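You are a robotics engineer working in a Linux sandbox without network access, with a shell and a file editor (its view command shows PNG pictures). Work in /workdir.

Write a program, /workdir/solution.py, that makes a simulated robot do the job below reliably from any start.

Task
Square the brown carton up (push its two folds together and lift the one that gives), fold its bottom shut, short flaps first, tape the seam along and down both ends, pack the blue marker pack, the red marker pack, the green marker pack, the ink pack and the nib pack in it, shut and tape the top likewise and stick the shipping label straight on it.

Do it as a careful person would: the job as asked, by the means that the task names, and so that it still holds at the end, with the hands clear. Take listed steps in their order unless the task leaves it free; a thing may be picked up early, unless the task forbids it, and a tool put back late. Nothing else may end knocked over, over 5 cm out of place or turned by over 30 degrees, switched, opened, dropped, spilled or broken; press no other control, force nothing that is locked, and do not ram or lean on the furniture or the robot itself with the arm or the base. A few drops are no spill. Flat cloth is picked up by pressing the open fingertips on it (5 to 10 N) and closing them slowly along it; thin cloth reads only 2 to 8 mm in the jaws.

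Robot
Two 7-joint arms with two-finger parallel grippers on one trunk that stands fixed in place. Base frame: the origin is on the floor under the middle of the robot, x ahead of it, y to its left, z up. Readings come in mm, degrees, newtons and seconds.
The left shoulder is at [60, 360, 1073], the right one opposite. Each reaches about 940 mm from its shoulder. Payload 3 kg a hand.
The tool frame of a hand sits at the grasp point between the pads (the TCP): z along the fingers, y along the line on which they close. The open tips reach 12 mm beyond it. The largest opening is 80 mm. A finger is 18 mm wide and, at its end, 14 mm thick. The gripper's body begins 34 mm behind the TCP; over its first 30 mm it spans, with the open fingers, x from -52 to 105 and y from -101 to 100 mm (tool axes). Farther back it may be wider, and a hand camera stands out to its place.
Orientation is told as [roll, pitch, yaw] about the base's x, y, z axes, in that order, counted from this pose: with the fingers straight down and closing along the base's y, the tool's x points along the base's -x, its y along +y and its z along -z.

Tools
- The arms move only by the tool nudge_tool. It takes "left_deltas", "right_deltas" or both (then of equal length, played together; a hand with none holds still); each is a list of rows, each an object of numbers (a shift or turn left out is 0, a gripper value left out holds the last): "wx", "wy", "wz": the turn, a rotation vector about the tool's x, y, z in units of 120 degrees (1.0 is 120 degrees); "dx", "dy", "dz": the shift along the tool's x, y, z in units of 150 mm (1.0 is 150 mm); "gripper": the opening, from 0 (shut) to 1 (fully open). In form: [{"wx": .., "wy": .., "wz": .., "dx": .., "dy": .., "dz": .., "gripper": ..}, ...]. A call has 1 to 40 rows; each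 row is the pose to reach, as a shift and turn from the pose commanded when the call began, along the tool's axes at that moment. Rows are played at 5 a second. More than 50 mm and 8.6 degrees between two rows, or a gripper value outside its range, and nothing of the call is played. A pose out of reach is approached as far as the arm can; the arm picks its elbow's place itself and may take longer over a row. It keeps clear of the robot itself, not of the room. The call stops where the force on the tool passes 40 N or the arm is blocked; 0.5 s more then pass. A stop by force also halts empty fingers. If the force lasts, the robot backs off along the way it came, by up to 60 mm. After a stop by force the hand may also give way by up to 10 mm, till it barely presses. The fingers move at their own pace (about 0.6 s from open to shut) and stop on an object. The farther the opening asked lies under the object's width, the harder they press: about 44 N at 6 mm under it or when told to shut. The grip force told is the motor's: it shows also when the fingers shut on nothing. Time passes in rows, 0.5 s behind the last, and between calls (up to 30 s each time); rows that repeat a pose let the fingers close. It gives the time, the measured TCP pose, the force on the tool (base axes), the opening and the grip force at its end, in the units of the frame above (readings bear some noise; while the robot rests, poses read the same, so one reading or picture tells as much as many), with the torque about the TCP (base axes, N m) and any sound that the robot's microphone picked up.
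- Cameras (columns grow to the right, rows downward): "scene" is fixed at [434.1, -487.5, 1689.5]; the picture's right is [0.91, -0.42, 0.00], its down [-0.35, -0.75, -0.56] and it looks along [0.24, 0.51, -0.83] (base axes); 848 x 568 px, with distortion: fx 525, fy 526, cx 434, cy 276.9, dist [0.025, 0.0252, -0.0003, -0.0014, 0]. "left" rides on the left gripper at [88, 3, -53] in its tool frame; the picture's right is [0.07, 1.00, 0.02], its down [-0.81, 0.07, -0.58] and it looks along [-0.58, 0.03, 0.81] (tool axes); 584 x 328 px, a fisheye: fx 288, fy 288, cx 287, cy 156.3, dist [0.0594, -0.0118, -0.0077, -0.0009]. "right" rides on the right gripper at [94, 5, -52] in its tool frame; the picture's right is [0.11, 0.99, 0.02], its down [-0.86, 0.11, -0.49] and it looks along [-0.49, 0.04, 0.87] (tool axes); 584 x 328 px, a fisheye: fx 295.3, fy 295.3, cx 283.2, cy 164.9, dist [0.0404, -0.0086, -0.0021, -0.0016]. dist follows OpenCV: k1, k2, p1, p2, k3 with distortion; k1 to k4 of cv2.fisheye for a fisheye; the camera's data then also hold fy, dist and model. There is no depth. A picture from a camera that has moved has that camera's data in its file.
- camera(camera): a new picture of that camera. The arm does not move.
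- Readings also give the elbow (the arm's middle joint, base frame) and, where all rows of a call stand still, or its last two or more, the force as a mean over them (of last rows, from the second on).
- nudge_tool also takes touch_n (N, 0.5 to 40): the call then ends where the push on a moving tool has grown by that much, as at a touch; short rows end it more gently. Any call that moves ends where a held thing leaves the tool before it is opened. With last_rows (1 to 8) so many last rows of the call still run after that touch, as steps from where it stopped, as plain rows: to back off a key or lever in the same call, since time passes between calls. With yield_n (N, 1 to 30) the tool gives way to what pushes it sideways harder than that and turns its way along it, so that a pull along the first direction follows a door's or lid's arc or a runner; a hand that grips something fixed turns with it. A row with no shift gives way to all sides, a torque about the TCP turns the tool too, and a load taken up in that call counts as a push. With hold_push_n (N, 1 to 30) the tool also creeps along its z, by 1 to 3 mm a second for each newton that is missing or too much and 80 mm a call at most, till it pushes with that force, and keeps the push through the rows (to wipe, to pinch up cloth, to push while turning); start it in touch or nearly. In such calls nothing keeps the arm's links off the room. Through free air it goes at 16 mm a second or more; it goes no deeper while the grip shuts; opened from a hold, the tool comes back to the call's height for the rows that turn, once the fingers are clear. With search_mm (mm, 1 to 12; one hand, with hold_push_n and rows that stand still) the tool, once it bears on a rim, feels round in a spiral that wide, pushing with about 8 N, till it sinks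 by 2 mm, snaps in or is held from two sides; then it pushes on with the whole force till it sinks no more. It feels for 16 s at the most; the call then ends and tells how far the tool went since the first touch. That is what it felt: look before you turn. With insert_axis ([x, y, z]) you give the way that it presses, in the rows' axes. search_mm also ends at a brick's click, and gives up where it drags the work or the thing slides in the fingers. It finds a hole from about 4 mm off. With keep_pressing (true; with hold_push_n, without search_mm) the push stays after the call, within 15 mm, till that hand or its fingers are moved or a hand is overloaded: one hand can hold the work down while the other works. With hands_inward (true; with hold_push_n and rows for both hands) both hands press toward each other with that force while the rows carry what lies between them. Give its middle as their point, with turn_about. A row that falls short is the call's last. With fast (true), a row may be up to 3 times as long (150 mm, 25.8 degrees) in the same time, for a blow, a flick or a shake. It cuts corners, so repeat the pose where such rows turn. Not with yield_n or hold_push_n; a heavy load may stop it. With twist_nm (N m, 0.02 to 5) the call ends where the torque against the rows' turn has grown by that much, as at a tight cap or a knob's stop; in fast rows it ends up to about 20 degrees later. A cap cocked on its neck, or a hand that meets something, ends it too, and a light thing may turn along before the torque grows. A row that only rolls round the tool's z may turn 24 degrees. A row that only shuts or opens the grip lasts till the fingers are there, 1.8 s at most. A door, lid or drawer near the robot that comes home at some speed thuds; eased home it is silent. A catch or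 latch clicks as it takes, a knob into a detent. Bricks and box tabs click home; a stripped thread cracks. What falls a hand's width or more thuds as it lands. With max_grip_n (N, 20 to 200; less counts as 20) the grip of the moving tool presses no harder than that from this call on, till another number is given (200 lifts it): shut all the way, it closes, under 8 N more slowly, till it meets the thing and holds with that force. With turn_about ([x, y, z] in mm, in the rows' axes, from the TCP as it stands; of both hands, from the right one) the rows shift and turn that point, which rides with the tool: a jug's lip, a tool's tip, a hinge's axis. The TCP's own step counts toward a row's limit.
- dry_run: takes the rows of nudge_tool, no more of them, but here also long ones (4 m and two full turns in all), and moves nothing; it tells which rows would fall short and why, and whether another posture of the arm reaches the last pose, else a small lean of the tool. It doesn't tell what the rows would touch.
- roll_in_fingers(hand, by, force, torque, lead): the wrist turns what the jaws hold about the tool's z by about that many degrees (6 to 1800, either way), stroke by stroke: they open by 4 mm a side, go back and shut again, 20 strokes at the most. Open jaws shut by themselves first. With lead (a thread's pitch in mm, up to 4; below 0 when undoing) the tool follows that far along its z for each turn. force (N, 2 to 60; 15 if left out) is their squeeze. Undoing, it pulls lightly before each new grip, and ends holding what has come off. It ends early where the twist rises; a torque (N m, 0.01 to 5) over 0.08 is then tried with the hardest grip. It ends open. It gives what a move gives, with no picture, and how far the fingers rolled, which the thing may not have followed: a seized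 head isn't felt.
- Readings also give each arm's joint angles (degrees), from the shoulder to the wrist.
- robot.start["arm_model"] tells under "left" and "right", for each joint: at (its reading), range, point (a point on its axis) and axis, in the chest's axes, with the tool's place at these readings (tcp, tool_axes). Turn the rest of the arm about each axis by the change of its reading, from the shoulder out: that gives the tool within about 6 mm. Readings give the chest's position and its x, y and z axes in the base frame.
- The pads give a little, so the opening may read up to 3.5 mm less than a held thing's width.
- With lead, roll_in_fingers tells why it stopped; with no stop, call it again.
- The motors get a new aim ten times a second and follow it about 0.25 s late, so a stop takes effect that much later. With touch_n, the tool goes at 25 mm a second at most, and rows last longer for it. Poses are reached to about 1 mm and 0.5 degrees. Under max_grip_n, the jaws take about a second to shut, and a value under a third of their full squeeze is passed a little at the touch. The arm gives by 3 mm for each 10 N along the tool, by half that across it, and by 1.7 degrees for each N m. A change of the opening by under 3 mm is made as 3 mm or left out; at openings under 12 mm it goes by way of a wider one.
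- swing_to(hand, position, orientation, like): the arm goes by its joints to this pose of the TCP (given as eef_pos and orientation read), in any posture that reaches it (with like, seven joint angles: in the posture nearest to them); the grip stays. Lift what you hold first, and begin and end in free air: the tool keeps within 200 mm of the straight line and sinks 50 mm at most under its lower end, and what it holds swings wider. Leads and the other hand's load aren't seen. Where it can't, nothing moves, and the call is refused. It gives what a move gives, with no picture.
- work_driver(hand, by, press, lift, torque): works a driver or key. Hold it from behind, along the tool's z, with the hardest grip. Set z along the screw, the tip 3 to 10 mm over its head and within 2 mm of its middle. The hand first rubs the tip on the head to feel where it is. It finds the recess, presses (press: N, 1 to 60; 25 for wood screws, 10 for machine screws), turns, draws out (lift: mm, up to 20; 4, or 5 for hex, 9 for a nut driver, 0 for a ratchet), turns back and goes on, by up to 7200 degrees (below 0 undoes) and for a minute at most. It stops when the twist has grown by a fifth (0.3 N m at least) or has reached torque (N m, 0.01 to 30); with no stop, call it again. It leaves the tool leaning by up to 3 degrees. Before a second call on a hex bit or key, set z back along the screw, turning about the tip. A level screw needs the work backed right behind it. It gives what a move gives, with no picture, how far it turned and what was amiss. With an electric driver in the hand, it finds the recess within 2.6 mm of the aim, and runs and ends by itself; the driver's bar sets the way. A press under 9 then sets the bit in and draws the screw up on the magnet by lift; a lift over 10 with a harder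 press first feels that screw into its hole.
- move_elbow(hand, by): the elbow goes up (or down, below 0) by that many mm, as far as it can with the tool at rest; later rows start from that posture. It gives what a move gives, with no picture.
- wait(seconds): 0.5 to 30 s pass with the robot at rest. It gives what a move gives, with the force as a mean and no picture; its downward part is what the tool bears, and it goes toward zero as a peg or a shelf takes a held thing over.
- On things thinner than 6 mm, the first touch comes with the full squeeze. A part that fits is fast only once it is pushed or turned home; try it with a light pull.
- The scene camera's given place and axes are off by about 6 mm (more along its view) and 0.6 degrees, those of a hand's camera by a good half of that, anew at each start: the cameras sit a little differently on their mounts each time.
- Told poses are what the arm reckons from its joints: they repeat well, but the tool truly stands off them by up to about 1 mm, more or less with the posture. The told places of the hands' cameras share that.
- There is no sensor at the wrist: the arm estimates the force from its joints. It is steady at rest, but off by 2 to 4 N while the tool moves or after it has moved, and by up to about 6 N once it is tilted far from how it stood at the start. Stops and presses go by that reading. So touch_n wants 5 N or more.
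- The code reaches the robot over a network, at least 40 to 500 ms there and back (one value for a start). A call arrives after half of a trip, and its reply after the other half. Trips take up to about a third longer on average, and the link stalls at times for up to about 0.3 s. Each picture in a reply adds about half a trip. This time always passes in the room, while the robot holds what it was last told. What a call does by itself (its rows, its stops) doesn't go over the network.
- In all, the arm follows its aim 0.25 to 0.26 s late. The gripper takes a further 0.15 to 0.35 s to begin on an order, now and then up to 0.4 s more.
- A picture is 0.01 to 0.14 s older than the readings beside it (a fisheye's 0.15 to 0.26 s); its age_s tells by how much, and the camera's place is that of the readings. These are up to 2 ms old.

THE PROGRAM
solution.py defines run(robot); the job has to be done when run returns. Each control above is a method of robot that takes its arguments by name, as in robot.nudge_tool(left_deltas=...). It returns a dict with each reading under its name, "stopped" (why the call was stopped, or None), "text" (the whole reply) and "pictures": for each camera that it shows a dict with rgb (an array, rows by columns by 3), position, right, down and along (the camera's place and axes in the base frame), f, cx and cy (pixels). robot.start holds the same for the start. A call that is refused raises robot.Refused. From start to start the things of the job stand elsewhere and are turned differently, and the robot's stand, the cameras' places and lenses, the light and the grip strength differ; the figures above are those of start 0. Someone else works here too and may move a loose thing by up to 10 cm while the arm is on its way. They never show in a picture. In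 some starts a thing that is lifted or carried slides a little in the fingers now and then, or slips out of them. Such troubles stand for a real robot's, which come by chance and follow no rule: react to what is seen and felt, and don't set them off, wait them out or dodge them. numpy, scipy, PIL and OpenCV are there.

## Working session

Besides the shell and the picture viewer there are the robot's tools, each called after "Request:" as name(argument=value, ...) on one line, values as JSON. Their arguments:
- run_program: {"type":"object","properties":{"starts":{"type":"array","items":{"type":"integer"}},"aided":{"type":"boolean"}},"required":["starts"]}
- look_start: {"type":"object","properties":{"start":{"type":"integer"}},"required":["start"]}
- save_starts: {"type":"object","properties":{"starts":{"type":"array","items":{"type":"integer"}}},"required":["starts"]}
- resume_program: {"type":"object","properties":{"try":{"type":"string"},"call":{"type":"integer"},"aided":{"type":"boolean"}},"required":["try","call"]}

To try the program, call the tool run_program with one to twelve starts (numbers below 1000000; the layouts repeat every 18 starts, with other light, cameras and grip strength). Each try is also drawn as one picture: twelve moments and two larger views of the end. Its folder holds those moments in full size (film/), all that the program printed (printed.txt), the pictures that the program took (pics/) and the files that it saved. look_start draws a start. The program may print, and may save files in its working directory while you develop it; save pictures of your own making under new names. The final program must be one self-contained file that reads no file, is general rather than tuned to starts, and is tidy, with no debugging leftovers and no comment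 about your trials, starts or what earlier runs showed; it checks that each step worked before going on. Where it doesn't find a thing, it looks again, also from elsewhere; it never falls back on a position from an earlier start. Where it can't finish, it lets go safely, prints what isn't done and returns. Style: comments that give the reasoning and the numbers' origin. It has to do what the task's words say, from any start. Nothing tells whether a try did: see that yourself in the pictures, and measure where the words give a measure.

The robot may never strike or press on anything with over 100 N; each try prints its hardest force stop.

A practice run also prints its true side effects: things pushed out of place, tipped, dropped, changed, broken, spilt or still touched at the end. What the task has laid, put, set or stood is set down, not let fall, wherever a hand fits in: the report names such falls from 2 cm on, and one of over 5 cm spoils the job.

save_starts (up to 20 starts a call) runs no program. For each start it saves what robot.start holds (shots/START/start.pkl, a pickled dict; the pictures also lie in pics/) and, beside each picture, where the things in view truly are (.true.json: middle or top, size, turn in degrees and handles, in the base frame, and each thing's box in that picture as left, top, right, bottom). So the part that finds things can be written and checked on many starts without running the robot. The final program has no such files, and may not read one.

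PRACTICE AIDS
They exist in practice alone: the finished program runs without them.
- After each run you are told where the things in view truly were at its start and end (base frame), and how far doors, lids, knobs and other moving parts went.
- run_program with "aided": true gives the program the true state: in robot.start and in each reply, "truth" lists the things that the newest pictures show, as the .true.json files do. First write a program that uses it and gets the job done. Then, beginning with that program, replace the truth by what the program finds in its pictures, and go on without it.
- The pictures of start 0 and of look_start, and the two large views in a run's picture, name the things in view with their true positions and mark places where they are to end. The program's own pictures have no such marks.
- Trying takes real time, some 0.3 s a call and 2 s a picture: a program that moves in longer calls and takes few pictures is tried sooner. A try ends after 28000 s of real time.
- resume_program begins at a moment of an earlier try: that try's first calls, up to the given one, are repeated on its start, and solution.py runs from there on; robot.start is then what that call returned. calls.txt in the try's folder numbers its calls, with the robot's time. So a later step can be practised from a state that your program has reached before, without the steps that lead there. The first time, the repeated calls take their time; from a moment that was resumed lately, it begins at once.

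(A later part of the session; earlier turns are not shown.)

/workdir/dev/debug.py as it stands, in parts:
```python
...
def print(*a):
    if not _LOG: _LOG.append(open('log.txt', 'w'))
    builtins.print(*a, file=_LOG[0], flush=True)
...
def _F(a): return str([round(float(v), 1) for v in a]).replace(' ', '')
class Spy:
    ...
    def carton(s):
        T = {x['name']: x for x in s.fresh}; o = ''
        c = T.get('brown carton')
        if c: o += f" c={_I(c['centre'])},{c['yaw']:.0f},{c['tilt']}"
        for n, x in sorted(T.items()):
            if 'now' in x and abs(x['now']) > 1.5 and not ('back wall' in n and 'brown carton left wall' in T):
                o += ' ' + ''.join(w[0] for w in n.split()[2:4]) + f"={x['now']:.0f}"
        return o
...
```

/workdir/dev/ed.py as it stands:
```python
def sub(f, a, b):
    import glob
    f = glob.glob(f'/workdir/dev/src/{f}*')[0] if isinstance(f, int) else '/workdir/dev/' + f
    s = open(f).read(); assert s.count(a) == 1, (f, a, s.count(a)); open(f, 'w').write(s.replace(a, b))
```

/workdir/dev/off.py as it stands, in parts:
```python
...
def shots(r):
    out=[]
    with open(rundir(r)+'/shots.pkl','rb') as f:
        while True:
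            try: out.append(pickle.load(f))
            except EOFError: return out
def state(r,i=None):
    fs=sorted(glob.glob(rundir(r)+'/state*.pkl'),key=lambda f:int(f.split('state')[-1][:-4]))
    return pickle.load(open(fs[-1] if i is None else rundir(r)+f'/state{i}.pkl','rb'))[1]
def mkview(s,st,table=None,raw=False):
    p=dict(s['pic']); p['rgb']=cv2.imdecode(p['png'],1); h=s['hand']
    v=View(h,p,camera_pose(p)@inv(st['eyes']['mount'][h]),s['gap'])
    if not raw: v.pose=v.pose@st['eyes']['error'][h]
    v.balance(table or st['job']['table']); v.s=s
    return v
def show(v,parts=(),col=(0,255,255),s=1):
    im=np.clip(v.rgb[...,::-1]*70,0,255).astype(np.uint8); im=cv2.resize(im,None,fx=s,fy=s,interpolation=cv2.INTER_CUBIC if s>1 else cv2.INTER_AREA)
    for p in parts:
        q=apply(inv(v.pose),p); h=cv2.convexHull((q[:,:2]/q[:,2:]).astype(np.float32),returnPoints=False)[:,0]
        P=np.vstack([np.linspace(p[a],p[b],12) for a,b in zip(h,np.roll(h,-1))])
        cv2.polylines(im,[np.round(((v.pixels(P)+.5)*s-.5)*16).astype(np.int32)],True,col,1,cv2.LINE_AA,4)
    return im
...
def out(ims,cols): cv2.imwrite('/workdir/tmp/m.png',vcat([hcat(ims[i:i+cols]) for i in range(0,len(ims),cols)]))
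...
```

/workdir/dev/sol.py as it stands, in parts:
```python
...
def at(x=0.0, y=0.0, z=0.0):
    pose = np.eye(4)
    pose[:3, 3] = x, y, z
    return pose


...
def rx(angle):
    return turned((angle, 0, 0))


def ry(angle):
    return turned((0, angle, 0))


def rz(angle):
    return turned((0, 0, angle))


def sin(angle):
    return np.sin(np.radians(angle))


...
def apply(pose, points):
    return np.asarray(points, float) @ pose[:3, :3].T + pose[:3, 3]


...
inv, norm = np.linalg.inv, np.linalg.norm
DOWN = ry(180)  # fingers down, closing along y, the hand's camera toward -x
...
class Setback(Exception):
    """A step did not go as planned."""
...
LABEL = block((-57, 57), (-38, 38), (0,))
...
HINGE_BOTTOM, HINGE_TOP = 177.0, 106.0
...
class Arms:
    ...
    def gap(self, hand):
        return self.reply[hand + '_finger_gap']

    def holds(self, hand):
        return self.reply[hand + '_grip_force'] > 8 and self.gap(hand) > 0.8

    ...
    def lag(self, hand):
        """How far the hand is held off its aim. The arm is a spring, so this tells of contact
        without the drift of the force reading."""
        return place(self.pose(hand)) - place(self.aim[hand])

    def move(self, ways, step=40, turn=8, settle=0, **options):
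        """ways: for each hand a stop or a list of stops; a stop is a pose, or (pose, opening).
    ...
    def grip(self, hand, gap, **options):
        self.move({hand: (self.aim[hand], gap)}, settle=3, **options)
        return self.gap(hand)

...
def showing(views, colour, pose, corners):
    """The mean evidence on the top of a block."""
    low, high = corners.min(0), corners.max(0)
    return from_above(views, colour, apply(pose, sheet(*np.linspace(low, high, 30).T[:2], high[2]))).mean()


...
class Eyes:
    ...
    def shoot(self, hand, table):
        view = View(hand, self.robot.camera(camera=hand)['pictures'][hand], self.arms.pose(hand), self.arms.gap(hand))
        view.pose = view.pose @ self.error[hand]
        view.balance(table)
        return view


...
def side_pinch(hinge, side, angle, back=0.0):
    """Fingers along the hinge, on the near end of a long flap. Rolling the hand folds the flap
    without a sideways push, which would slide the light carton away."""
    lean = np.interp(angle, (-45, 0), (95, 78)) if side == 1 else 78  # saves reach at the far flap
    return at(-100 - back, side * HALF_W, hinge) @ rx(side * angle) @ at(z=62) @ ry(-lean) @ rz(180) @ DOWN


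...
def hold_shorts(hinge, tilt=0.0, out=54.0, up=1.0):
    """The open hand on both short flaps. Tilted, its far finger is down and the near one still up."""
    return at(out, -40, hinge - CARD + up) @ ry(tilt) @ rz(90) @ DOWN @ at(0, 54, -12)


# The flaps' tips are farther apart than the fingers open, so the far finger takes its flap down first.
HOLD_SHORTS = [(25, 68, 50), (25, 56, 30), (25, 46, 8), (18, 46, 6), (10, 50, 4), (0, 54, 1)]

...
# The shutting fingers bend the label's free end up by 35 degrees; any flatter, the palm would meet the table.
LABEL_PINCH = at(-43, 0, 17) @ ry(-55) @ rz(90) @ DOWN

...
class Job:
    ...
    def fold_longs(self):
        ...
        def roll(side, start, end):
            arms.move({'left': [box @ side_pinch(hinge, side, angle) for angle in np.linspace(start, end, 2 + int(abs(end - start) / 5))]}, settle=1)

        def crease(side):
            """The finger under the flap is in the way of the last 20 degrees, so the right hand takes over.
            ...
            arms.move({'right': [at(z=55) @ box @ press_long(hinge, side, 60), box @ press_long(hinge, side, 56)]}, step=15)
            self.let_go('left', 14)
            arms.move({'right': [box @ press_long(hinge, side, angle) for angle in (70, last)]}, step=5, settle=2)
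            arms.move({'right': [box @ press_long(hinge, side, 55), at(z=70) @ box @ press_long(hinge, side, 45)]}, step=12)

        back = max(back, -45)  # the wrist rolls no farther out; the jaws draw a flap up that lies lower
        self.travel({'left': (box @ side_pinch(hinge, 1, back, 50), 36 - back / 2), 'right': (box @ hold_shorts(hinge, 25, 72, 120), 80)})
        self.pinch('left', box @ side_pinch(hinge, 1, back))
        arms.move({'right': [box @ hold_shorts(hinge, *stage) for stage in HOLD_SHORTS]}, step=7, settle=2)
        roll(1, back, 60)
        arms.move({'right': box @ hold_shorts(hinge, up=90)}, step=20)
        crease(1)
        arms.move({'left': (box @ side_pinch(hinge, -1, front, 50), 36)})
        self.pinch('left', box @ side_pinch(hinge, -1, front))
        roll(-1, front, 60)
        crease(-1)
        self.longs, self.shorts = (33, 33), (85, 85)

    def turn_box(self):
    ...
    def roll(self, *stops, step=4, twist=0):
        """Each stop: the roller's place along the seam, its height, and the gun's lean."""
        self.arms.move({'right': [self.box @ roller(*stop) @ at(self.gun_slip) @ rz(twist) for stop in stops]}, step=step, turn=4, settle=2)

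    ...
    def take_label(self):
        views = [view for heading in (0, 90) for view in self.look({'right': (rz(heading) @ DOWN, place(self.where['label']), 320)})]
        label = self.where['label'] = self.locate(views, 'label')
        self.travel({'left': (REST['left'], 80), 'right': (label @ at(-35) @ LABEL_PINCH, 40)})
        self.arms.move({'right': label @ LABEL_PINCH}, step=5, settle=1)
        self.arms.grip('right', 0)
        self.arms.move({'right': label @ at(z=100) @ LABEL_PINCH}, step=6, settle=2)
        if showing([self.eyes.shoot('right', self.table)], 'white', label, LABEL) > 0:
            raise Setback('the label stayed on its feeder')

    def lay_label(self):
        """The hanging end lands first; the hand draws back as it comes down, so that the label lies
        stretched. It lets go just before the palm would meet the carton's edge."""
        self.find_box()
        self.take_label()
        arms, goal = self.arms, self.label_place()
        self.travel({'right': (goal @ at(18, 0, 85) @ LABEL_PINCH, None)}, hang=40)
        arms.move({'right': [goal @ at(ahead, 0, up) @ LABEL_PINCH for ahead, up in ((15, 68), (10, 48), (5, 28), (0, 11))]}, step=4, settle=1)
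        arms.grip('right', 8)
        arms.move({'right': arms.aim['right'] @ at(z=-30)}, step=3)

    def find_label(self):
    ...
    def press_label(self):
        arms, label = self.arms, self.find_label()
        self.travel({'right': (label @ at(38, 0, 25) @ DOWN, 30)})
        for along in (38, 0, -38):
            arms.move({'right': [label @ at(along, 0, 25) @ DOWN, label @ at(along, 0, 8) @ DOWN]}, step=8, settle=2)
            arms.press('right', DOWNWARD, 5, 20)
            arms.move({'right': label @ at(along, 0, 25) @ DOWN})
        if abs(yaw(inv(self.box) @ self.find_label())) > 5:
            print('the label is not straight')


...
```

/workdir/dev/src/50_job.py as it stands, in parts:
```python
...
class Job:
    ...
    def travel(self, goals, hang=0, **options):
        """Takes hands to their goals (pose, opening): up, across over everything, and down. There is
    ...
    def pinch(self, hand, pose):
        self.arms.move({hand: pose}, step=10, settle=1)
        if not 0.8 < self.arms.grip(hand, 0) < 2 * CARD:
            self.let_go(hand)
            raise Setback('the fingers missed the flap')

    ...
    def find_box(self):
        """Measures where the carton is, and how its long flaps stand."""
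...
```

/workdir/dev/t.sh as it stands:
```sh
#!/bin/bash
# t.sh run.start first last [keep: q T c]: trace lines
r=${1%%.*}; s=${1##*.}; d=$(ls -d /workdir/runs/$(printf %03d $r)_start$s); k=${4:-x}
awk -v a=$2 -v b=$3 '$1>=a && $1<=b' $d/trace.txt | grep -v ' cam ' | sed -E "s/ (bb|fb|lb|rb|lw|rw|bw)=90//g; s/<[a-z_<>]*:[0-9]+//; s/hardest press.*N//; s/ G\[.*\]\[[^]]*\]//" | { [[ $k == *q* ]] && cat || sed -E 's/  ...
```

View /workdir/runs/084_start135/film.png

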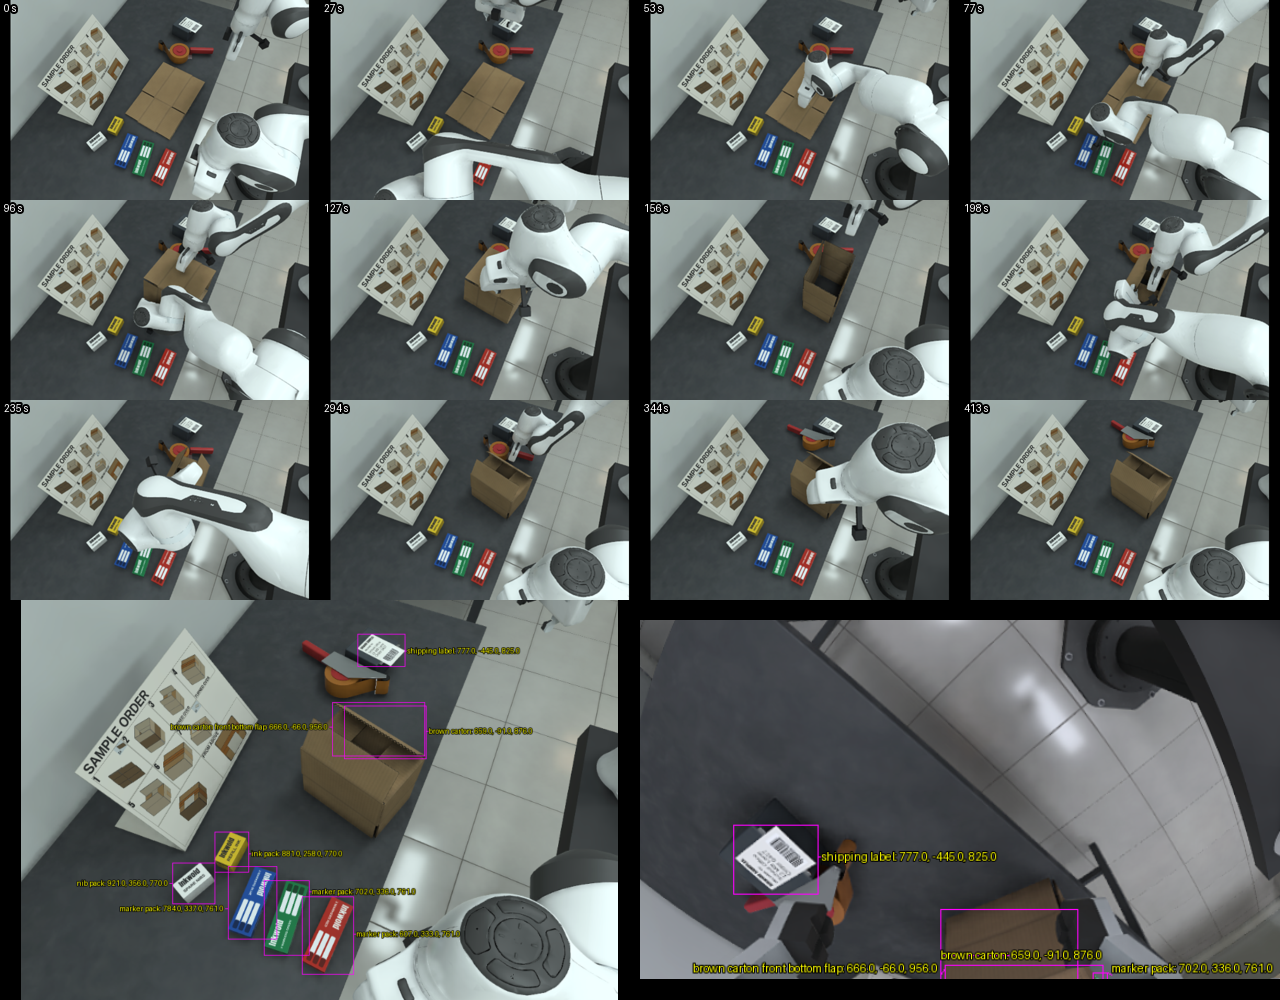

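```bash
cd /workdir/dev; python3 - <<'E'
from off import *
st=state('84.135',6); S=[s for s in shots('84.135') if 159<s['n']<180]
for s in S: print(s['n'],s['hand'],s['where'][1],[x for x in s['truth'] if 'gun' in x['name']])
out([show(mkview(s,st)) for s in S[1:]],2)
E
grep '^==' ../runs/084_start135/log.txt | sed -n 7,9p | cut -c1-60
```

```text
172 left watch:806 []
173 right watch:806 []
177 right take_gun:1106 [{'name': 'red tape gun', 'centre': [876.0, -339.0, 777.0], 'size': [307.0, 125.0, 58.0], 'yaw': 173.0, 'tilt': 176, 'foot_top_z': [737.0, 818.0], 'handles': [[966.0, -368.0, 771.0]]}]
== 6 taping the bottom call=134 t=260 real=239 c=[659,-91,87
== 6 taping the bottom call=168 t=316 real=279 c=[659,-91,87
== 6 taping the bottom call=186 t=340 real=296 c=[659,-91,87
```

View /workdir/tmp/m.png

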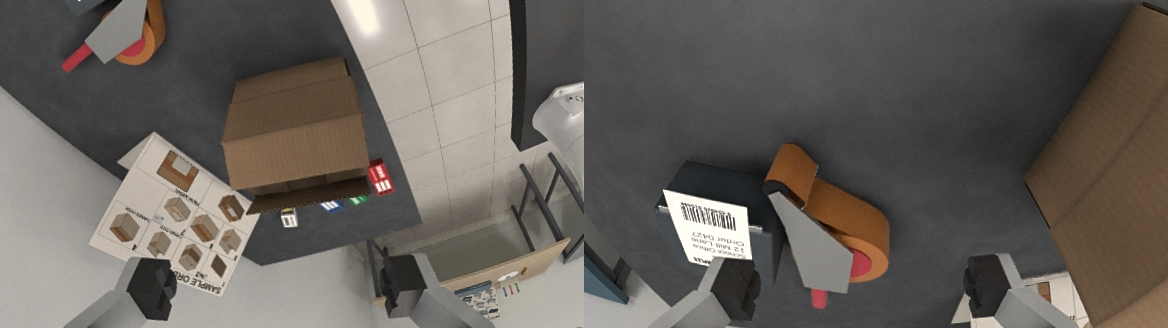

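```bash
cd /workdir/dev; sed -n '/^== 20/,/^== 21/p' ../runs/084_start130/log.txt | cut -c1-150 | head; for s in 130 137 143; do echo $s; grep -E 'take_label|lay_label' ../runs/084_start$s/trace.txt | grep -vE 'cam |look:' | sed -E 's/ T\[[^]]*\] q\[[^]]*\]//g; s/ c=.* lab/ lab/; s/ c=[^!]*//; s/<[a-z_]*:[0-9]*//; s/ L\[.*g[0-9.]* R/ R/; s/stops so far.*//' | tail -n +2 | cut -c1-150; done
```

```text
== 20 laying the label on call=597 t=1285 real=1022 c=[650,-132,792],164,90 bt=90 ft=90 lt=90 lw=90 rt=90 rw=90
  box: [672,-58,-16] moved [0,-1,0] [102,105] m0.93 err [1.0,-0.2,2.4,0.4] bt bw ft lt rt rw  m[2,34,18,-11,0,30] m[-3,-31,18,-12,0,30] m[-8,33,41,-11
  label: [764,-461,-5] m0.97 take_label err [0.4,0.1,1.4,0.4]
== 21 pressing the label down call=622 t=1343 real=1088 c=[651,-132,792],164,90 bb=90 bt=90 bw=90 fb=90 ft=90 lt=90 rt=90 rw=90
130
611 travel:776 R[687,-455,302] swing e[-0.2,0.4,0.2] F[-3,-2,0] t4.1 q[-90,43,81,124,-120,21,-8] lab[197,-363,75,11,0,74,76]
612 travel:780 R[687,-455,92] e[-0.1,0.9,-0.1] F[-4,-2,1] g40.2 lab[197,-363,75,11,0,74,76]
613 take_label:1381 R[722,-458,92] e[-1.6,0.4,-0.5] F[-10,-1,1] g40.2 lab[197,-363,76,11,0,75,77]
614 take_label:1382 R[722,-458,92] e[-0.2,0.0,-1.7] F[-6,-1,0] g0.4 lab[198,-363,86,11,0,75,98]
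615 take_label:1383 R[722,-458,192] e[-0.0,-0.1,-0.4] F[-5,-1,0] g0.4 lab[186,-365,159,11,47,120,199]
617 travel:770 R[722,-458,342] e[0.4,0.2,0.1] F[-5,-2,-1] g0.4 lab[187,-365,312,11,44,273,350]
618 travel:776 R[638,-84,342] swing e[-0.2,0.1,-0.0] F[-4,-2,0] t3.9 q[9,5,22,121,-79,38,16] lab[7,-33,310,0,47,270,350]
619 travel:780 R[638,-84,208] e[-0.5,0.4,0.1] F[-5,-1,0] g0.4 lab[5,-34,175,0,49,134,215]
620 lay_label:1394 R[621,-80,134] e[-1.3,0.6,2.4] F[-8,-2,7] g0.4 lab[-1,-33,124,1,19,104,143]
621 lay_label:1395 R[621,-80,134] e[-1.4,0.6,2.2] F[-5,-2,-1] g8.6 lab[-3,-33,122,1,16,105,140]
622 lay_label:1396 R[597,-73,151] e[-0.5,-0.4,0.3] F[-4,-2,-1] g8.6 lab[-29,-34,130,0,26,105,155]
137
558 travel:776 R[750,-345,302] swing e[-0.4,0.2,-0.6] F[0,2,4] t3.7 q[-59,34,60,111,-115,12,-3] lab[238,-310,75,19,0,74,75]
559 travel:780 R[750,-345,92] e[0.2,0.8,-0.1] F[-4,2,4] g39.9 lab[238,-310,75,19,0,74,75]
560 take_label:1381 R[785,-343,92] e[-1.6,0.2,-0.7] F[-8,1,2] g40.5 lab[238,-310,75,19,0,75,76]
561 take_label:1382 R[785,-343,92] e[-1.7,-0.7,1.0] F[-3,3,4] g0.3 lab[242,-308,86,19,0,75,97] !! stopped in row 2 (right hand): the force on the tool
582 travel:776 L[450,400,344] swing e[0.5,-0.3,-0.1] F[0,-2,-2] t2.6 q[1,-28,-6,145,-3,62,-48] lab[240,-307,75,19,0,75,75] !!  
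583 travel:776 R[751,-344,302] swing e[-0.3,0.1,0.3] F[-2,3,2] t3.8 q[-49,28,47,108,-118,5,7] lab[240,-307,75,19,0,75,75] !!  
584 travel:780 R[751,-344,92] e[-0.4,-0.0,0.0] F[-3,4,3] g39.9 lab[240,-307,75,19,0,75,75] !!  
585 take_label:1381 R[786,-342,92] e[0.3,-0.2,0.0] F[-3,3,4] g39.9 lab[240,-307,76,19,0,75,78] !!  
586 take_label:1382 R[786,-342,92] e[-3.3,0.4,2.7] F[-13,2,8] g0.3 lab[244,-306,86,19,0,75,97] !!  
587 take_label:1383 R[786,-342,192] e[-0.5,0.1,-0.4] F[-5,2,1] g0.3 lab[234,-310,154,19,47,115,194] !!  
589 travel:770 R[786,-342,342] e[-0.2,-0.4,-0.9] F[-2,2,3] g0.3 lab[236,-309,305,19,45,267,344] !!  
590 travel:776 R[646,-5,342] swing e[-0.2,0.3,0.0] F[-1,3,1] t2.8 q[24,14,15,110,-76,45,15] lab[14,-33,305,0,47,266,345] !!  
591 travel:780 R[646,-5,208] e[-0.7,-0.1,-0.1] F[-1,4,4] g0.3 lab[13,-34,169,0,48,129,210] !!  
592 lay_label:1394 R[628,0,134] e[-0.8,0.6,1.7] F[-5,2,9] g0.3 lab[7,-33,121,0,14,104,138] !!  
593 lay_label:1395 R[628,0,134] e[-0.9,0.6,1.5] F[-3,3,3] g8.7 lab[6,-32,119,0,14,104,134] !!  
594 lay_label:1396 R[605,7,151] e[-0.0,-0.0,0.3] F[-1,3,1] g8.7 lab[3,-33,105,0,2,104,107] !!  
143
627 travel:776 R[655,-489,302] swing e[0.4,-0.1,-0.1] F[-3,3,-1] t3.9 q[-98,38,83,127,-122,17,-4] lab[188,-373,74,8,0,74,75] !!  
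628 travel:780 R[655,-489,92] e[-0.2,0.3,-0.4] F[-2,2,-2] g40.1 lab[188,-373,74,8,0,74,75] !!  
629 take_label:1381 R[690,-493,92] e[0.2,0.3,0.1] F[-3,2,-2] g40.1 lab[188,-373,76,8,0,74,79] !!  
630 take_label:1382 R[690,-493,92] e[0.1,0.1,0.1] F[-4,2,-2] g0.5 lab[190,-372,87,8,4,74,99] !!  
631 take_label:1383 R[690,-493,192] e[-0.0,-0.0,-0.1] F[-3,2,-1] g0.5 lab[177,-374,159,8,47,119,199] !!  
633 travel:770 R[690,-493,342] e[0.2,-0.1,0.0] F[-2,1,-3] g0.5 lab[178,-374,310,8,45,272,349] !!  
634 travel:776 R[616,-115,342] swing e[-0.0,-0.1,0.4] F[-2,2,-1] t4.2 q[13,-1,15,128,-80,34,17] lab[6,-33,309,0,47,269,349] !!  
635 travel:780 R[616,-115,208] e[-0.1,0.2,-0.2] F[-3,2,-1] g0.5 lab[7,-33,175,0,44,137,214] !!  
636 lay_label:1394 R[598,-111,134] e[-2.0,0.6,0.7] F[-4,3,4] g0.5 lab[-2,-34,122,0,18,104,141] !!  
637 lay_label:1395 R[598,-111,134] e[-2.0,0.5,0.6] F[-1,2,0] g8.9 lab[-4,-33,121,0,15,104,137] !!  
638 lay_label:1396 R[575,-104,151] e[0.3,-0.6,0.4] F[-2,2,-2] g8.9 lab[-7,-33,104,0,0,104,104] !!  
```

```bash
cd /workdir/dev; cat ../runs/084*/trace.txt ../runs/079*/trace.txt | grep -v label | grep -oE ' g(-?0\.[0-9])' | sort | uniq -c | tr '\n' ' '; echo; ./t.sh 84.143 645 653 | sed 's/ c=.* lab/ lab/' | cut -c1-130;  ./t.sh 84.143 99 108 qc | cut -c1-190; ./t.sh 84.143 145 147 q | cut -c1-190; ./t.sh 84.130 259 261 q| cut -c1-120; grep -A8 '^== 10' ../runs/084_start130/log.txt | grep -E 'pack:' | head -6 | cut -c1-90
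```

```text
    428  g0.0 
645 travel:776 R[669,-129,252] swing e[0.0,0.0,-0.3] F[0,0,0] t3.3!!  stops so far: 1, the hardest at 40 N
646 travel:780 R[669,-129,131] e[0.0,-0.1,0.6] F[1,1,1] g30.0!!  stops so far: 1, the hardest at 40 N
647 press_label:1410 R[669,-129,114] e[0.0,0.1,3.1] F[-1,0,7] g30.0!!  stops so far: 1, the hardest at 40 N
648 press_label:1411 R[669,-129,112] e[0.1,0.1,4.9] F[-3,-1,10] g30.2!!  stops so far: 1, the hardest at 40 N
649 press_label:1412 R[669,-129,131] e[-0.2,-0.2,-0.5] F[0,1,0] g30.0!!  stops so far: 1, the hardest at 40 N
650 press_label:1410 R[633,-119,114] e[-0.2,0.2,3.1] F[-3,0,8] g30.0!!  stops so far: 1, the hardest at 40 N
651 press_label:1411 R[633,-119,112] e[-0.2,0.2,4.9] F[-4,-2,12] g30.0!!  stops so far: 1, the hardest at 40 N
652 press_label:1412 R[633,-119,131] e[-0.2,-0.0,-0.6] F[-1,0,1] g30.0!!  stops so far: 1, the hardest at 40 N
653 press_label:1410 R[596,-110,114] e[0.1,-0.1,3.0] F[-1,2,0] g30.0!! stopped in row 9 (right hand): the force on the tool passed
100 travel:776 L[720,72,353] swing e[-0.2,-0.5,-0.2] F[-2,3,5] t3.5 q[7,28,3,94,84,75,59] c=[565,-76,868],-90,90 lb=55 lw=89 rb=56
101 travel:776 R[604,-106,345] swing e[-0.1,-0.2,0.0] F[-1,2,2] t2.4 q[16,4,3,114,28,56,5] c=[565,-76,868],-90,90 lb=55 lw=89 rb=56 rw=89
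102 travel:780 L[720,72,239] e[0.0,-0.7,0.0] F[-2,3,6] g36.0 q[6,38,4,94,85,73,49] R[604,-106,327] e[-0.3,-0.1,0.0] F[-1,2,2] g79.9 q[16,5,3,116,29,54,4] c=[565,-76,868],-90,90 lb=55 lw=89 r
103 pinch:786 L[720,22,239] e[-0.5,-0.3,-0.3] F[-1,3,3] g36.0 q[9,40,6,91,87,69,50] c=[565,-76,868],-90,90 lb=55 lw=89 rb=56 rw=89
104 pinch:787 L[720,22,239] e[-0.5,-0.3,-0.2] F[-1,3,4] g3.4 q[9,40,6,91,87,69,50] c=[567,-75,868],-90,90 lb=54 lw=89 rb=56 rw=89
105 fold_longs:1043 lF[2,8,4] R[604,-78,186] e[0.8,-2.9,3.9] F[-4,-6,8] g78.0 q[32,20,-5,113,3,46,25] c=[567,-63,868],-91,90 lb=71 lw=87 rb=87 rw=87
106 fold_longs:1044 L[667,22,208] e[10.5,6.3,25.2] F[-1,6,10] g15.6 q[9,32,8,107,102,66,-12] c=[545,-63,865],-90,88 bb=18 ft=14 lb=73 lw=87 rb=88 rw=87 !! stopped in row 13 (left hand): the 
107 back_off:755 L[678,28,0] e[0.4,0.5,233.4] F[-2,6,10] g14.9 q[8,32,8,107,101,66,-12] c=[546,-63,866],-90,88 bb=18 ft=13 lb=73 lw=87 rb=88 rw=87 !! stopped in row 2 (left hand): the force 
108 let_go:792 L[678,28,233] e[-0.4,0.1,1.3] F[0,3,4] g23.5 q[8,32,8,107,100,66,-10] c=[540,-69,867],-85,90 bb=6 ft=6 lb=70 lw=88 rb=88 rw=88 !!  left hand out of reach, approached as far as
145 crease:1037 R[695,-74,194] e[0.2,-0.2,3.5] F[0,0,6] g79.9 q[28,34,-5,90,3,56,18]!!  stops so far: 1, the hardest at 40 N
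146 crease:1038 R[677,-75,301] e[-0.1,0.8,-0.1] F[1,-1,0] g79.9 q[29,25,-5,89,2,67,19]!!  stops so far: 1, the hardest at 40 N
147 travel:770 L[691,90,404] e[-2.2,0.8,-9.3] F[-2,2,4] g14.4 q[16,25,-12,97,89,90,119] R[677,-75,323] e[-0.1,-0.5,0.2] F[0,0,-1] g79.9 q[29,24,-5,87,2,69,19]!!  left hand out of reach, appr
260 pick:1308 L[611,245,55] e[-0.2,0.4,-0.2] F[1,-1,0] g65.5 q[28,33,-13,118,-18,39,-55]
261 pick:1309 L[610,256,22] e[1.3,-5.6,14.4] F[1,-2,0] g65.5 q[27,35,-13,117,-19,37,-55]!! stopped in row 7 (left hand):
  blue marker pack: [607,320,93] m0.92 find_packs err [-0.1,-0.2,0.4,0.2]
  red marker pack: [705,295,97] m0.98 find_packs err [1.3,-0.3,0.4,-0.1]
  green marker pack: [810,297,98] m0.98 find_packs err [0.4,-0.7,0.4,-0.1]
  ink pack: [892,334,109] m0.97 find_packs err [1.4,0.5,0.4,-0.2]
  nib pack: [882,191,84] m0.88 find_packs err [-0.9,0.6,0.4,0.2]
  blue marker pack: [607,320,93] m0.88 confirm err [0.1,-0.5,0.4,0.3]
```

```bash
cd /workdir/dev; grep 'blue marker pack:' ../runs/084_start130/log.txt | sed -n 4,5p | cut -c1-90; for d in ../runs/07[89]_* ../runs/084_*; do grep -B1 -E '^[0-9]+ fold_longs:[0-9]+<attempt.* R\[' $d/trace.txt | grep -v '^--' | sed -E 's/^[0-9]+ pinch.* c=\[([^]]*)\].* (l[bt]=[0-9]*) .*(r[bt]=[0-9]*).*/\1 \2 \3/; s/^([0-9]+) fold_longs[^ ]* (lF[^ ]* )?R[^ ]* (e[^ ]*) (F[^ ]*) (g[^ ]*) (T[^ ]*) q[^ ]* c=\[([^]]*)\].*/\7 \3 \4 \5 \6/' | paste - - | sed "s/^/${d##*start} /" | cut -c1-150; done
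```

```text
packing the blue marker pack: the arm stopped (stopped in row 7 (left hand): the force on 
  blue marker pack: [585,237,93] m0.98 find_packs err [-0.1,0.1,0.4,0.8]
105 558,-103,787 lt=53 rt=52	555,-98,787 e[0.4,-0.7,1.2] F[-1,0,6] g80.0 T[-0.2,-0.0,-0.1]
105 458 fold_longs:1021<attempt:723 L[657,-2,137] e[-0.4,0.1,-0.1] F[5,0,2] g3.2 T[0.4,0.3,-0.9] q[3,44,18,105,105,61,-33] c=[557,-101,787],89,90 bt=5
109 566,-69,864 lb=56 rb=56	565,-62,864 e[0.2,0.6,1.7] F[-2,0,5] g80.0 T[-0.1,-0.2,0.2]
109 105 fold_longs:1021<attempt:723 L[666,29,208] e[-0.3,1.1,0.6] F[-2,2,7] g3.4 T[0.3,0.4,0.1] q[8,33,8,110,104,66,-25] c=[565,-62,864],-91,90 bb=59 
111 588,6,859 lb=54 rb=55	586,15,859 e[0.5,0.5,3.0] F[-2,-1,6] g79.8 T[-0.1,-0.1,0.3]
111 105 fold_longs:1021<attempt:723 L[687,105,208] e[0.1,1.4,0.7] F[-1,3,4] g3.4 T[0.1,0.5,0.2] q[-6,35,15,108,95,68,-24] c=[586,13,859],-91,90 bb=59 
113 576,-6,873 lb=55 rb=55	575,7,873 e[0.5,-0.6,4.2] F[0,-4,12] g80.0 T[-0.4,0.2,-0.0]
113 119 fold_longs:1021<attempt:723 L[676,92,208] e[0.0,1.7,1.1] F[2,6,1] g3.4 T[-0.4,0.5,-0.1] q[5,31,4,111,100,72,-23] rF[2,-4,6] c=[573,3,873],-92,
115 546,14,871 lb=56 rb=56	545,20,871 e[-0.0,0.3,2.4] F[-1,-1,6] g79.5 T[-0.1,0.1,0.1]
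115 105 fold_longs:1021<attempt:723 L[646,112,208] e[-0.1,0.9,0.3] F[-1,2,5] g3.5 T[0.8,0.3,0.2] q[5,27,2,118,101,74,-26] c=[545,19,871],-91,90 bb=59 
121 567,22,858 lb=57 rb=55	565,28,858 e[-0.1,0.1,1.1] F[1,-1,5] g79.6 T[-0.0,0.2,0.0]
121 120 fold_longs:1021<attempt:723 L[665,121,208] e[-0.3,0.7,0.5] F[1,-1,4] g3.2 T[0.3,0.5,-0.1] q[-7,32,15,114,96,70,-26] c=[565,27,858],-90,90 bb=5
130 577,-57,866 lb=56 rb=56	576,-48,866 e[0.3,0.3,2.2] F[-2,-2,7] g79.6 T[-0.2,-0.1,0.2]
130 105 fold_longs:1044<attempt:741 L[679,41,208] e[0.1,1.1,0.8] F[4,3,7] g3.1 T[0.5,0.2,-0.4] q[7,34,8,107,102,68,-24] c=[576,-49,866],-92,90 bb=59 l
130 580,-75,792 lt=53 rt=53	578,-71,792 e[0.0,0.4,0.8] F[-2,-2,5] g79.6 T[0.1,-0.3,0.1]
130 494 fold_longs:1044<attempt:741 L[667,38,137] e[-0.3,-0.2,-0.1] F[1,2,2] g3.1 T[0.5,0.3,-0.5] q[4,40,13,110,113,62,-36] c=[580,-73,792],97,90 bt=5
135 577,-25,876 lb=55 rb=56	576,-11,876 e[0.4,-2.0,3.8] F[-4,-7,10] g76.9 T[-0.2,0.1,0.4]
135 105 fold_longs:1044<attempt:741 L[677,73,208] e[2.4,5.2,0.8] F[5,8,3] g3.3 T[0.0,0.1,-0.4] q[4,32,7,110,100,69,-23] rF[-5,-9,4] c=[576,-10,876],-9
137 567,36,862 lb=55 rb=55	565,43,862 e[0.2,0.3,2.5] F[-2,2,9] g79.8 T[-0.3,0.1,0.1]
137 105 fold_longs:1044<attempt:741 L[666,133,208] e[-0.1,0.8,0.7] F[0,1,5] g3.3 T[0.2,0.3,-1.1] q[-8,31,13,114,94,71,-25] rF[0,0,7] c=[565,42,862],-9
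137 562,16,788 lt=52 rt=52	558,21,788 e[0.1,-0.3,1.5] F[-2,2,5] g79.5 T[-0.3,-0.3,0.1]
137 447 fold_longs:1044<attempt:741 L[657,118,137] e[0.3,0.4,-0.2] F[-1,-1,4] g3.3 T[0.1,0.3,-0.8] q[-21,43,30,112,91,60,-34] c=[560,19,788],91,89 bt=
138 556,44,871 lb=56 rb=55	555,51,871 e[-0.5,0.5,1.9] F[2,3,4] g79.9 T[-0.4,0.2,0.3]
138 105 fold_longs:1044<attempt:741 L[657,142,208] e[-0.3,1.1,1.0] F[0,5,4] g3.3 T[-0.2,0.1,0.1] q[2,28,1,116,97,77,-25] c=[555,51,871],-91,90 bb=59 l
138 557,21,797 lt=52 rt=53	555,28,797 e[-0.0,0.2,1.3] F[1,0,4] g79.9 T[-0.1,-0.0,0.1]
138 446 fold_longs:1044<attempt:741 L[663,116,137] e[-0.2,0.3,0.2] F[0,4,2] g3.3 T[0.1,0.2,0.1] q[-22,45,32,109,84,61,-29] c=[557,25,797],86,90 bt=58 
142 565,-17,870 lb=55 rb=55	565,-3,870 e[0.2,-2.6,4.2] F[-5,-7,11] g77.3 T[-0.4,-0.4,0.4]
142 105 fold_longs:1044<attempt:741 L[665,82,208] e[1.9,5.9,0.6] F[8,8,0] g3.3 T[-0.2,-0.1,-0.8] q[4,31,6,112,100,71,-24] rF[-2,-10,5] c=[564,-3,870],
142 577,-38,796 lt=52 rt=52	574,-31,796 e[0.5,-0.6,1.5] F[-1,-2,3] g79.2 T[-0.1,-0.3,0.1]
142 525 fold_longs:1044<attempt:741 L[670,69,137] e[-0.9,-0.1,-0.4] F[3,-1,-3] g3.3 T[-0.3,0.1,-0.6] q[-1,40,15,110,105,64,-33] c=[576,-35,796],93,90 
143 567,-75,868 lb=54 rb=56	567,-63,868 e[0.8,-2.9,3.9] F[-4,-6,8] g78.0 T[0.1,-0.1,-0.0]
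143 640,-61,868 lb=54 rb=67	639,-54,867 e[-0.0,0.0,1.9] F[1,-1,5] g79.7 T[-0.1,0.3,0.1]
143 131 fold_longs:1044<attempt:741 L[733,45,208] e[-0.5,0.5,0.4] F[-3,5,7] g3.4 T[0.4,0.2,-0.1] q[5,40,10,98,104,62,-22] c=[639,-54,868],-86,90 bb=59
143 545,-127,793 lt=53 rt=52	543,-119,793 e[0.5,0.1,1.3] F[-1,0,3] g79.7 T[-0.2,0.0,-0.0]
143 501 fold_longs:1044<attempt:741 L[643,-24,137] e[-0.6,0.1,-0.5] F[-3,4,2] g3.4 T[0.4,0.2,-0.1] q[8,42,16,108,111,60,-35] c=[545,-123,793],90,90 bt
```

```bash
cd /workdir/dev; cat > x.py <<'E'
def fold_longs(self):
    self.find_box()
    arms, box, hinge = self.arms, self.box, self.hinge
    self.travel({'left': (box @ side_pinch(hinge, 1, 0, 50), 36), 'right': (box @ hold_shorts(hinge, 25, 72, 120), 80)})
    self.pinch('left', box @ side_pinch(hinge, 1, 0))
    def show(tag):
        T = {x['name'][13:]: x for x in SPY.fresh}; o = ''
        for n in ('left bottom flap', 'right bottom flap'):
            if n in T: o += f" {n[0]}: u={apply(inv(box), T[n]['centre'])[0] + (1 if n[0]=='r' else -1) * 37 * sin(T[n]['now']):.0f} a={T[n]['now']:.0f}"
        print(tag, 'Llag', _F(box[:3, :3].T @ arms.lag('left')), 'Rlag', _F(box[:3, :3].T @ arms.lag('right')), f"g{arms.gap('right'):.1f}", o, SPY.carton()[:24], [round(T[n]['now']) for n in ('left wall', 'right wall') if n in T])
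    show('start')
    for stage in HOLD_SHORTS:
        arms.move({'right': box @ hold_shorts(hinge, *stage)}, step=7, settle=2); show(stage)
Job.fold_longs = fold_longs
E
python3 build.py from=84.143:4 last=5 stop=1 x=x.py
```

```text
resume 084_start143 call 93
```

Request:
resume_program(try="084_start143", call=93, aided=true)

```text
start 143: the program ran to its end; ended at 203 s after 17 calls; force stops 0; side effects: order carton back bottom is still touched; order carton right bottom is still touched; order carton left bottom is still touched; picture: runs/085_start143/film.png
truly, at the start (base frame, mm): brown carton middle [703.0, -10.0, 743.0], turned -85.0 degrees; marker pack middle [619.0, 241.0, 753.0], turned -99.0 degrees; brown carton inside top [658.0, -14.0, 820.0], turned -85.0 degrees; marker pack middle [705.0, 218.0, 753.0], turned -98.0 degrees; marker pack middle [791.0, 224.0, 753.0], turned -91.0 degrees; ink pack middle [903.0, 302.0, 763.0], turned -102.0 degrees; nib pack middle [886.0, 149.0, 763.0], turned -87.0 degrees; shipping label middle [732.0, -498.0, 816.0], turned -97.0 degrees; brown carton back bottom flap middle [628.0, -167.0, 752.0], turned to 0.0 degrees (shut 90.0, open 0.0); brown carton right bottom flap middle [635.0, -202.0, 745.0], turned to -0.0 degrees (shut 90.0, open 0.0); red tape gun middle [668.0, -348.0, 770.0], turned 6.0 degrees; brown carton back wall middle [716.0, -159.0, 752.0], turned to 178.0 degrees (shut 90.0, open 0.0); brown carton front bottom flap middle [614.0, -18.0, 743.0], turned to 0.0 degrees (shut 90.0, open 0.0); brown carton left bottom flap middle [615.0, 17.0, 749.0], turned to 0.0 degrees (shut 90.0, open 0.0); brown carton left wall middle [699.0, 25.0, 749.0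], turned to 2.0 degrees (shut 90.0, open 0.0); brown carton left top flap middle [784.0, 33.0, 749.0], turned to 0.0 degrees (shut 90.0, open 0.0)
truly, at the end (base frame, mm): brown carton middle [567.0, -63.0, 868.0], turned -92.0 degrees; marker pack middle [619.0, 241.0, 753.0], turned -99.0 degrees; marker pack middle [705.0, 218.0, 753.0], turned -98.0 degrees; marker pack middle [791.0, 224.0, 753.0], turned -91.0 degrees; ink pack middle [903.0, 302.0, 763.0], turned -102.0 degrees; nib pack middle [886.0, 149.0, 763.0], turned -87.0 degrees; shipping label middle [732.0, -498.0, 816.0], turned -97.0 degrees; brown carton front bottom flap middle [567.0, -63.0, 956.0], turned to 0.0 degrees (shut 90.0, open 0.0); brown carton right bottom flap middle [643.0, -142.0, 917.0], turned to 86.3 degrees (shut 90.0, open 0.0); brown carton left bottom flap middle [644.0, 7.0, 926.0], turned to 71.4 degrees (shut 90.0, open 0.0); brown carton back bottom flap middle [720.0, -74.0, 956.0], turned to 0.6 degrees (shut 90.0, open 0.0); brown carton right wall middle [641.0, -180.0, 868.0], turned to 87.4 degrees (shut 90.0, open 0.0); brown carton back wall middle [720.0, -74.0, 868.0], turned to 92.6 degrees (shut 90.0, open 0.0); brown carton left wall middle [647.0, 44.0, 868.0], turned to 87.4 degrees (shut 90.0, open 0.0); brown carton front top flap middle [567.0, -63.0, 779.0], turned to 0.5 degrees (shut 90.0, open 0.0); brown carton right top flap middle [640.0, -180.0, 783.0], turned to 0.0 degrees (shut 90.0, open 0.0)
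truly, parts that move: brown carton back bottom flap turns from 90 (shut) to 0 (open) degrees: 0 at the start, -2.3 to 0.6 on the way, 0.6 at the end; brown carton right bottom flap turns from 90 (shut) to 0 (open) degrees: -0 at the start, -0 to 109.2 on the way, 86.3 at the end; brown carton back wall turns from 90 (shut) to 0 (open) degrees: 178 at the start, 45 to 178 on the way, 92.6 at the end; brown carton front bottom flap turns from 90 (shut) to 0 (open) degrees: 0 at the start, 0 to 0 on the way, 0 at the end; brown carton left bottom flap turns from 90 (shut) to 0 (open) degrees: 0 at the start, 0 to 107.3 on the way, 71.4 at the end; brown carton left wall turns from 90 (shut) to 0 (open) degrees: 2 at the start, 2 to 135 on the way, 87.4 at the end; brown carton left top flap turns from 90 (shut) to 0 (open) degrees: 0 at the start, 0 to 0 on the way, 0 at the end; brown carton right top flap turns from 90 (shut) to 0 (open) degrees: -0 at the start, -0 to -0 on the way, 0 at the end
```

```bash
cd /workdir/dev; cat ../runs/085*/log.txt | cut -c1-170
```

```text
== 4 folding the long bottom flaps call=93 t=174 real=0 c=[565,-76,868],-90,90 lb=55 lw=89 rb=56
  box: [643,-78,-90] moved [0,3,0] [-1,1] m0.95 err [1.6,1.4,-1.3,-0.0] lb=55 lw=89 rb=56 rw=89 
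start Llag [0.2,-0.4,0.0] Rlag [0.5,0.3,0.2] g79.9  l: u=-113 a=54 r: u=109 a=56  c=[567,-74,868],-90,90  [89, 89]
(25, 68, 50) Llag [0.1,-0.3,0.0] Rlag [0.1,0.1,-0.2] g79.9  l: u=-115 a=54 r: u=107 a=56  c=[567,-70,868],-90,90  [87, 87]
(25, 56, 30) Llag [-0.2,-0.2,0.1] Rlag [0.8,0.1,0.6] g79.9  l: u=-116 a=54 r: u=107 a=60  c=[567,-69,868],-90,90  [87, 87]
(25, 46, 8) Llag [-1.6,0.4,0.1] Rlag [1.8,0.3,2.2] g79.9  l: u=-117 a=54 r: u=106 a=80  c=[568,-69,868],-90,90  [87, 87]
(18, 46, 6) Llag [-1.4,0.3,0.1] Rlag [1.2,-0.0,2.0] g79.9  l: u=-116 a=54 r: u=105 a=82  c=[567,-69,868],-90,90  [87, 87]
(10, 50, 4) Llag [-0.3,-0.6,0.0] Rlag [-0.4,-0.6,1.9] g79.2  l: u=-115 a=55 r: u=107 a=85  c=[567,-70,868],-90,90  [87, 87]
(0, 54, 1) Llag [-3.8,1.6,0.2] Rlag [3.4,0.6,4.3] g77.8  l: u=-120 a=71 r: u=101 a=86  c=[567,-63,868],-92,90  [87, 87]
== end call=110 t=203 real=26 lab[420,89,74,83,0,74,75] c=[567,-63,868],-92,90 lb=71 lw=87 rb=86 rw=87
```

```bash
cd /workdir/dev; python3 - <<'E'
from ed import sub
sub(40, "HOLD_SHORTS = [(25, 68, 50), (25, 56, 30), (25, 46, 8), (18, 46, 6), (10, 50, 4), (0, 54, 1)]", "HOLD_SHORTS = [(25, 68, 50), (25, 54, 30), (25, 41, 8), (18, 41, 6), (10, 47, 4), (0, 53, 1)]")
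sub(50, '''        arms.move({'right': [box @ hold_shorts(hinge, *stage) for stage in HOLD_SHORTS]}, step=7, settle=2)
        roll(1, back, 60)
''', '''        self.hold_shorts_down()
        roll(1, back, 60)
''')
sub(50, '''    def fold_longs(self):
''', '''    def hold_shorts_down(self):
        """A finger that misses its flap is wedged aside by the flap's tip, which tells where to try next."""
        shift = -4 if self.hinge == HINGE_BOTTOM else 0  # until it is taped, the carton leans by 2 degrees
        for _ in range(3):
            self.arms.move({'right': [self.box @ at(shift) @ hold_shorts(self.hinge, *stage) for stage in HOLD_SHORTS]}, step=7, settle=2)
            aside = self.arms.lag('right') @ self.box[:3, 0]
            if abs(aside) < 1.8:
                return
            self.arms.move({'right': self.box @ hold_shorts(self.hinge, up=70)}, step=15)
            shift -= 4 * np.sign(aside)
        raise Setback('the hand did not get on both short flaps')

    def fold_longs(self):
''')
sub(50, '''        crease(-1)
''', '''        crease(-1)
        arms.move({'left': box @ side_pinch(hinge, -1, 20, 70)})  # off the last joint's stop
''')
# label
sub(40, "LABEL_PINCH = at(-43, 0, 17) @ ry(-55) @ rz(90) @ DOWN", "LABEL_PINCH = at(-45, 0, 18) @ ry(-55) @ rz(90) @ DOWN")
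sub(50, '''        if showing([self.eyes.shoot('right', self.table)], 'white', label, LABEL) > 0:
            raise Setback('the label stayed on its feeder')
''', '''        if not self.arms.holds('right'):
            raise Setback('the label stayed on its feeder')
''')
sub(20, "        return self.reply[hand + '_grip_force'] > 8 and self.gap(hand) > 0.8", "        return self.reply[hand + '_grip_force'] > 8 and self.gap(hand) > 0.15  # a label reads 0.3")
sub(50, '''        """The hanging end lands first; the hand draws back as it comes down, so that the label lies
        stretched. It lets go just before the palm would meet the carton's edge."""
''', '''        """The hanging end lands first; the hand draws back as it comes down, so that the label lies
        stretched. Two thirds of it have to stick before the finger is drawn from under its glue."""
''')
sub(50, '''        arms.move({'right': [goal @ at(ahead, 0, up) @ LABEL_PINCH for ahead, up in ((15, 68), (10, 48), (5, 28), (0, 11))]}, step=4, settle=1)
        arms.grip('right', 8)
        arms.move({'right': arms.aim['right'] @ at(z=-30)}, step=3)
''', '''        # The hand steepens as it comes down, or the palm would meet the carton's edge.
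        way = [goal @ at(ahead, 0, up) @ LABEL_PINCH @ rx(-steeper) for ahead, up, steeper in ((15, 68, 0), (10, 48, 3), (7, 28, 7), (6, 5, 12))]
        arms.move({'right': way}, step=4, settle=1)
        for _ in range(4):
            arms.grip('right', 6)
            arms.move({'right': way[-1] @ at(z=-30)}, step=3)
            arms.grip('right', 0)
            if not arms.holds('right'):
                return
            arms.move({'right': at(z=-3) @ way[-1]}, step=3, settle=2)
''')
sub(50, "label @ at(along, 0, 8) @ DOWN]}, step=8, settle=2)", "label @ at(along, 0, 10) @ DOWN]}, step=5, settle=2)")
E
python3 build.py from=84.143:4 last=5 stop=1; python3 -c "
from sol import *
print((LABEL_PINCH@rx(-12))[:3,2].round(2), LABEL_PINCH[:3,2].round(2))"; cat > x.py <<'E'
_h = Job.hold_shorts_down
def hsd(self):
    arms, box, hinge = self.arms, self.box, self.hinge
    def show(tag):
        T = {x['name'][13:]: x for x in SPY.fresh}; o = ''
        for n in ('left bottom flap', 'right bottom flap'):
            if n in T: o += f" {n[0]}: u={apply(inv(box), T[n]['centre'])[0] + (1 if n[0]=='r' else -1) * 37 * sin(T[n]['now']):.0f} a={T[n]['now']:.0f}"
        print(tag, 'Rlag', _F(box[:3, :3].T @ arms.lag('right')), f"g{arms.gap('right'):.1f}", o)
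    for stage in HOLD_SHORTS:
        arms.move({'right': box @ at(-4) @ hold_shorts(hinge, *stage)}, step=7, settle=2); show(stage)
Job.hold_shorts_down = hsd
E
python3 build.py from=84.143:4 last=5 stop=1 x=x.py
```

```text
resume 084_start143 call 93
[ 0.68  0.   -0.73] [ 0.82  0.   -0.57]
resume 084_start143 call 93
```

Request:
resume_program(try="084_start143", call=93, aided=true)

```text
start 143: the program ran to its end; ended at 241 s after 34 calls; force stops 0; side effects: none; picture: runs/086_start143/film.png
truly, at the start (base frame, mm): brown carton middle [703.0, -10.0, 743.0], turned -85.0 degrees; marker pack middle [619.0, 241.0, 753.0], turned -99.0 degrees; brown carton inside top [658.0, -14.0, 820.0], turned -85.0 degrees; marker pack middle [705.0, 218.0, 753.0], turned -98.0 degrees; marker pack middle [791.0, 224.0, 753.0], turned -91.0 degrees; ink pack middle [903.0, 302.0, 763.0], turned -102.0 degrees; nib pack middle [886.0, 149.0, 763.0], turned -87.0 degrees; shipping label middle [732.0, -498.0, 816.0], turned -97.0 degrees; brown carton back bottom flap middle [628.0, -167.0, 752.0], turned to 0.0 degrees (shut 90.0, open 0.0); brown carton right bottom flap middle [635.0, -202.0, 745.0], turned to -0.0 degrees (shut 90.0, open 0.0); red tape gun middle [668.0, -348.0, 770.0], turned 6.0 degrees; brown carton back wall middle [716.0, -159.0, 752.0], turned to 178.0 degrees (shut 90.0, open 0.0); brown carton front bottom flap middle [614.0, -18.0, 743.0], turned to 0.0 degrees (shut 90.0, open 0.0); brown carton left bottom flap middle [615.0, 17.0, 749.0], turned to 0.0 degrees (shut 90.0, open 0.0); brown carton left wall middle [699.0, 25.0, 749.0], turned to 2.0 degrees (shut 90.0, open 0.0); brown carton left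 top flap middle [784.0, 33.0, 749.0], turned to 0.0 degrees (shut 90.0, open 0.0)
truly, at the end (base frame, mm): brown carton middle [574.0, -71.0, 868.0], turned -90.0 degrees; marker pack middle [619.0, 241.0, 753.0], turned -99.0 degrees; brown carton inside top [651.0, -71.0, 912.0], turned -90.0 degrees; marker pack middle [705.0, 218.0, 753.0], turned -98.0 degrees; marker pack middle [791.0, 224.0, 753.0], turned -91.0 degrees; ink pack middle [903.0, 302.0, 763.0], turned -102.0 degrees; nib pack middle [886.0, 149.0, 763.0], turned -87.0 degrees; shipping label middle [732.0, -498.0, 816.0], turned -97.0 degrees; brown carton front bottom flap middle [599.0, -71.0, 947.0], turned to 41.2 degrees (shut 90.0, open 0.0); brown carton left bottom flap middle [651.0, 2.0, 917.0], turned to 86.6 degrees (shut 90.0, open 0.0); brown carton left wall middle [651.0, 40.0, 868.0], turned to 89.4 degrees (shut 90.0, open 0.0); brown carton back bottom flap middle [708.0, -73.0, 951.0], turned to 32.1 degrees (shut 90.0, open 0.0); brown carton right bottom flap middle [651.0, -146.0, 917.0], turned to 85.6 degrees (shut 90.0, open 0.0); brown carton right wall middle [651.0, -184.0, 868.0], turned to 89.4 degrees (shut 90.0, open 0.0); brown carton left top flap middle [651.0, 40.0, 783.0], turned to -0.0 degrees (shut 90.0, open 0.0); brown carton back wall middle [728.0, -73.0, 868.0], turned to 90.6 degrees (shut 90.0, open 0.0)
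truly, parts that move: brown carton back bottom flap turns from 90 (shut) to 0 (open) degrees: 0 at the start, 0 to 84.3 on the way, 32.1 at the end; brown carton right bottom flap turns from 90 (shut) to 0 (open) degrees: -0 at the start, -0 to 89.6 on the way, 85.6 at the end; brown carton back wall turns from 90 (shut) to 0 (open) degrees: 178 at the start, 90.6 to 178 on the way, 90.6 at the end; brown carton front bottom flap turns from 90 (shut) to 0 (open) degrees: 0 at the start, -1 to 84.8 on the way, 41.2 at the end; brown carton left bottom flap turns from 90 (shut) to 0 (open) degrees: 0 at the start, 0 to 89.5 on the way, 86.6 at the end; brown carton left wall turns from 90 (shut) to 0 (open) degrees: 2 at the start, 2 to 89.4 on the way, 89.4 at the end; brown carton left top flap turns from 90 (shut) to 0 (open) degrees: 0 at the start, 0 to 0 on the way, -0 at the end; brown carton right wall turns from 90 (shut) to 0 (open) degrees: 89.2 at the start, 87.2 to 89.4 on the way, 89.4 at the end
```

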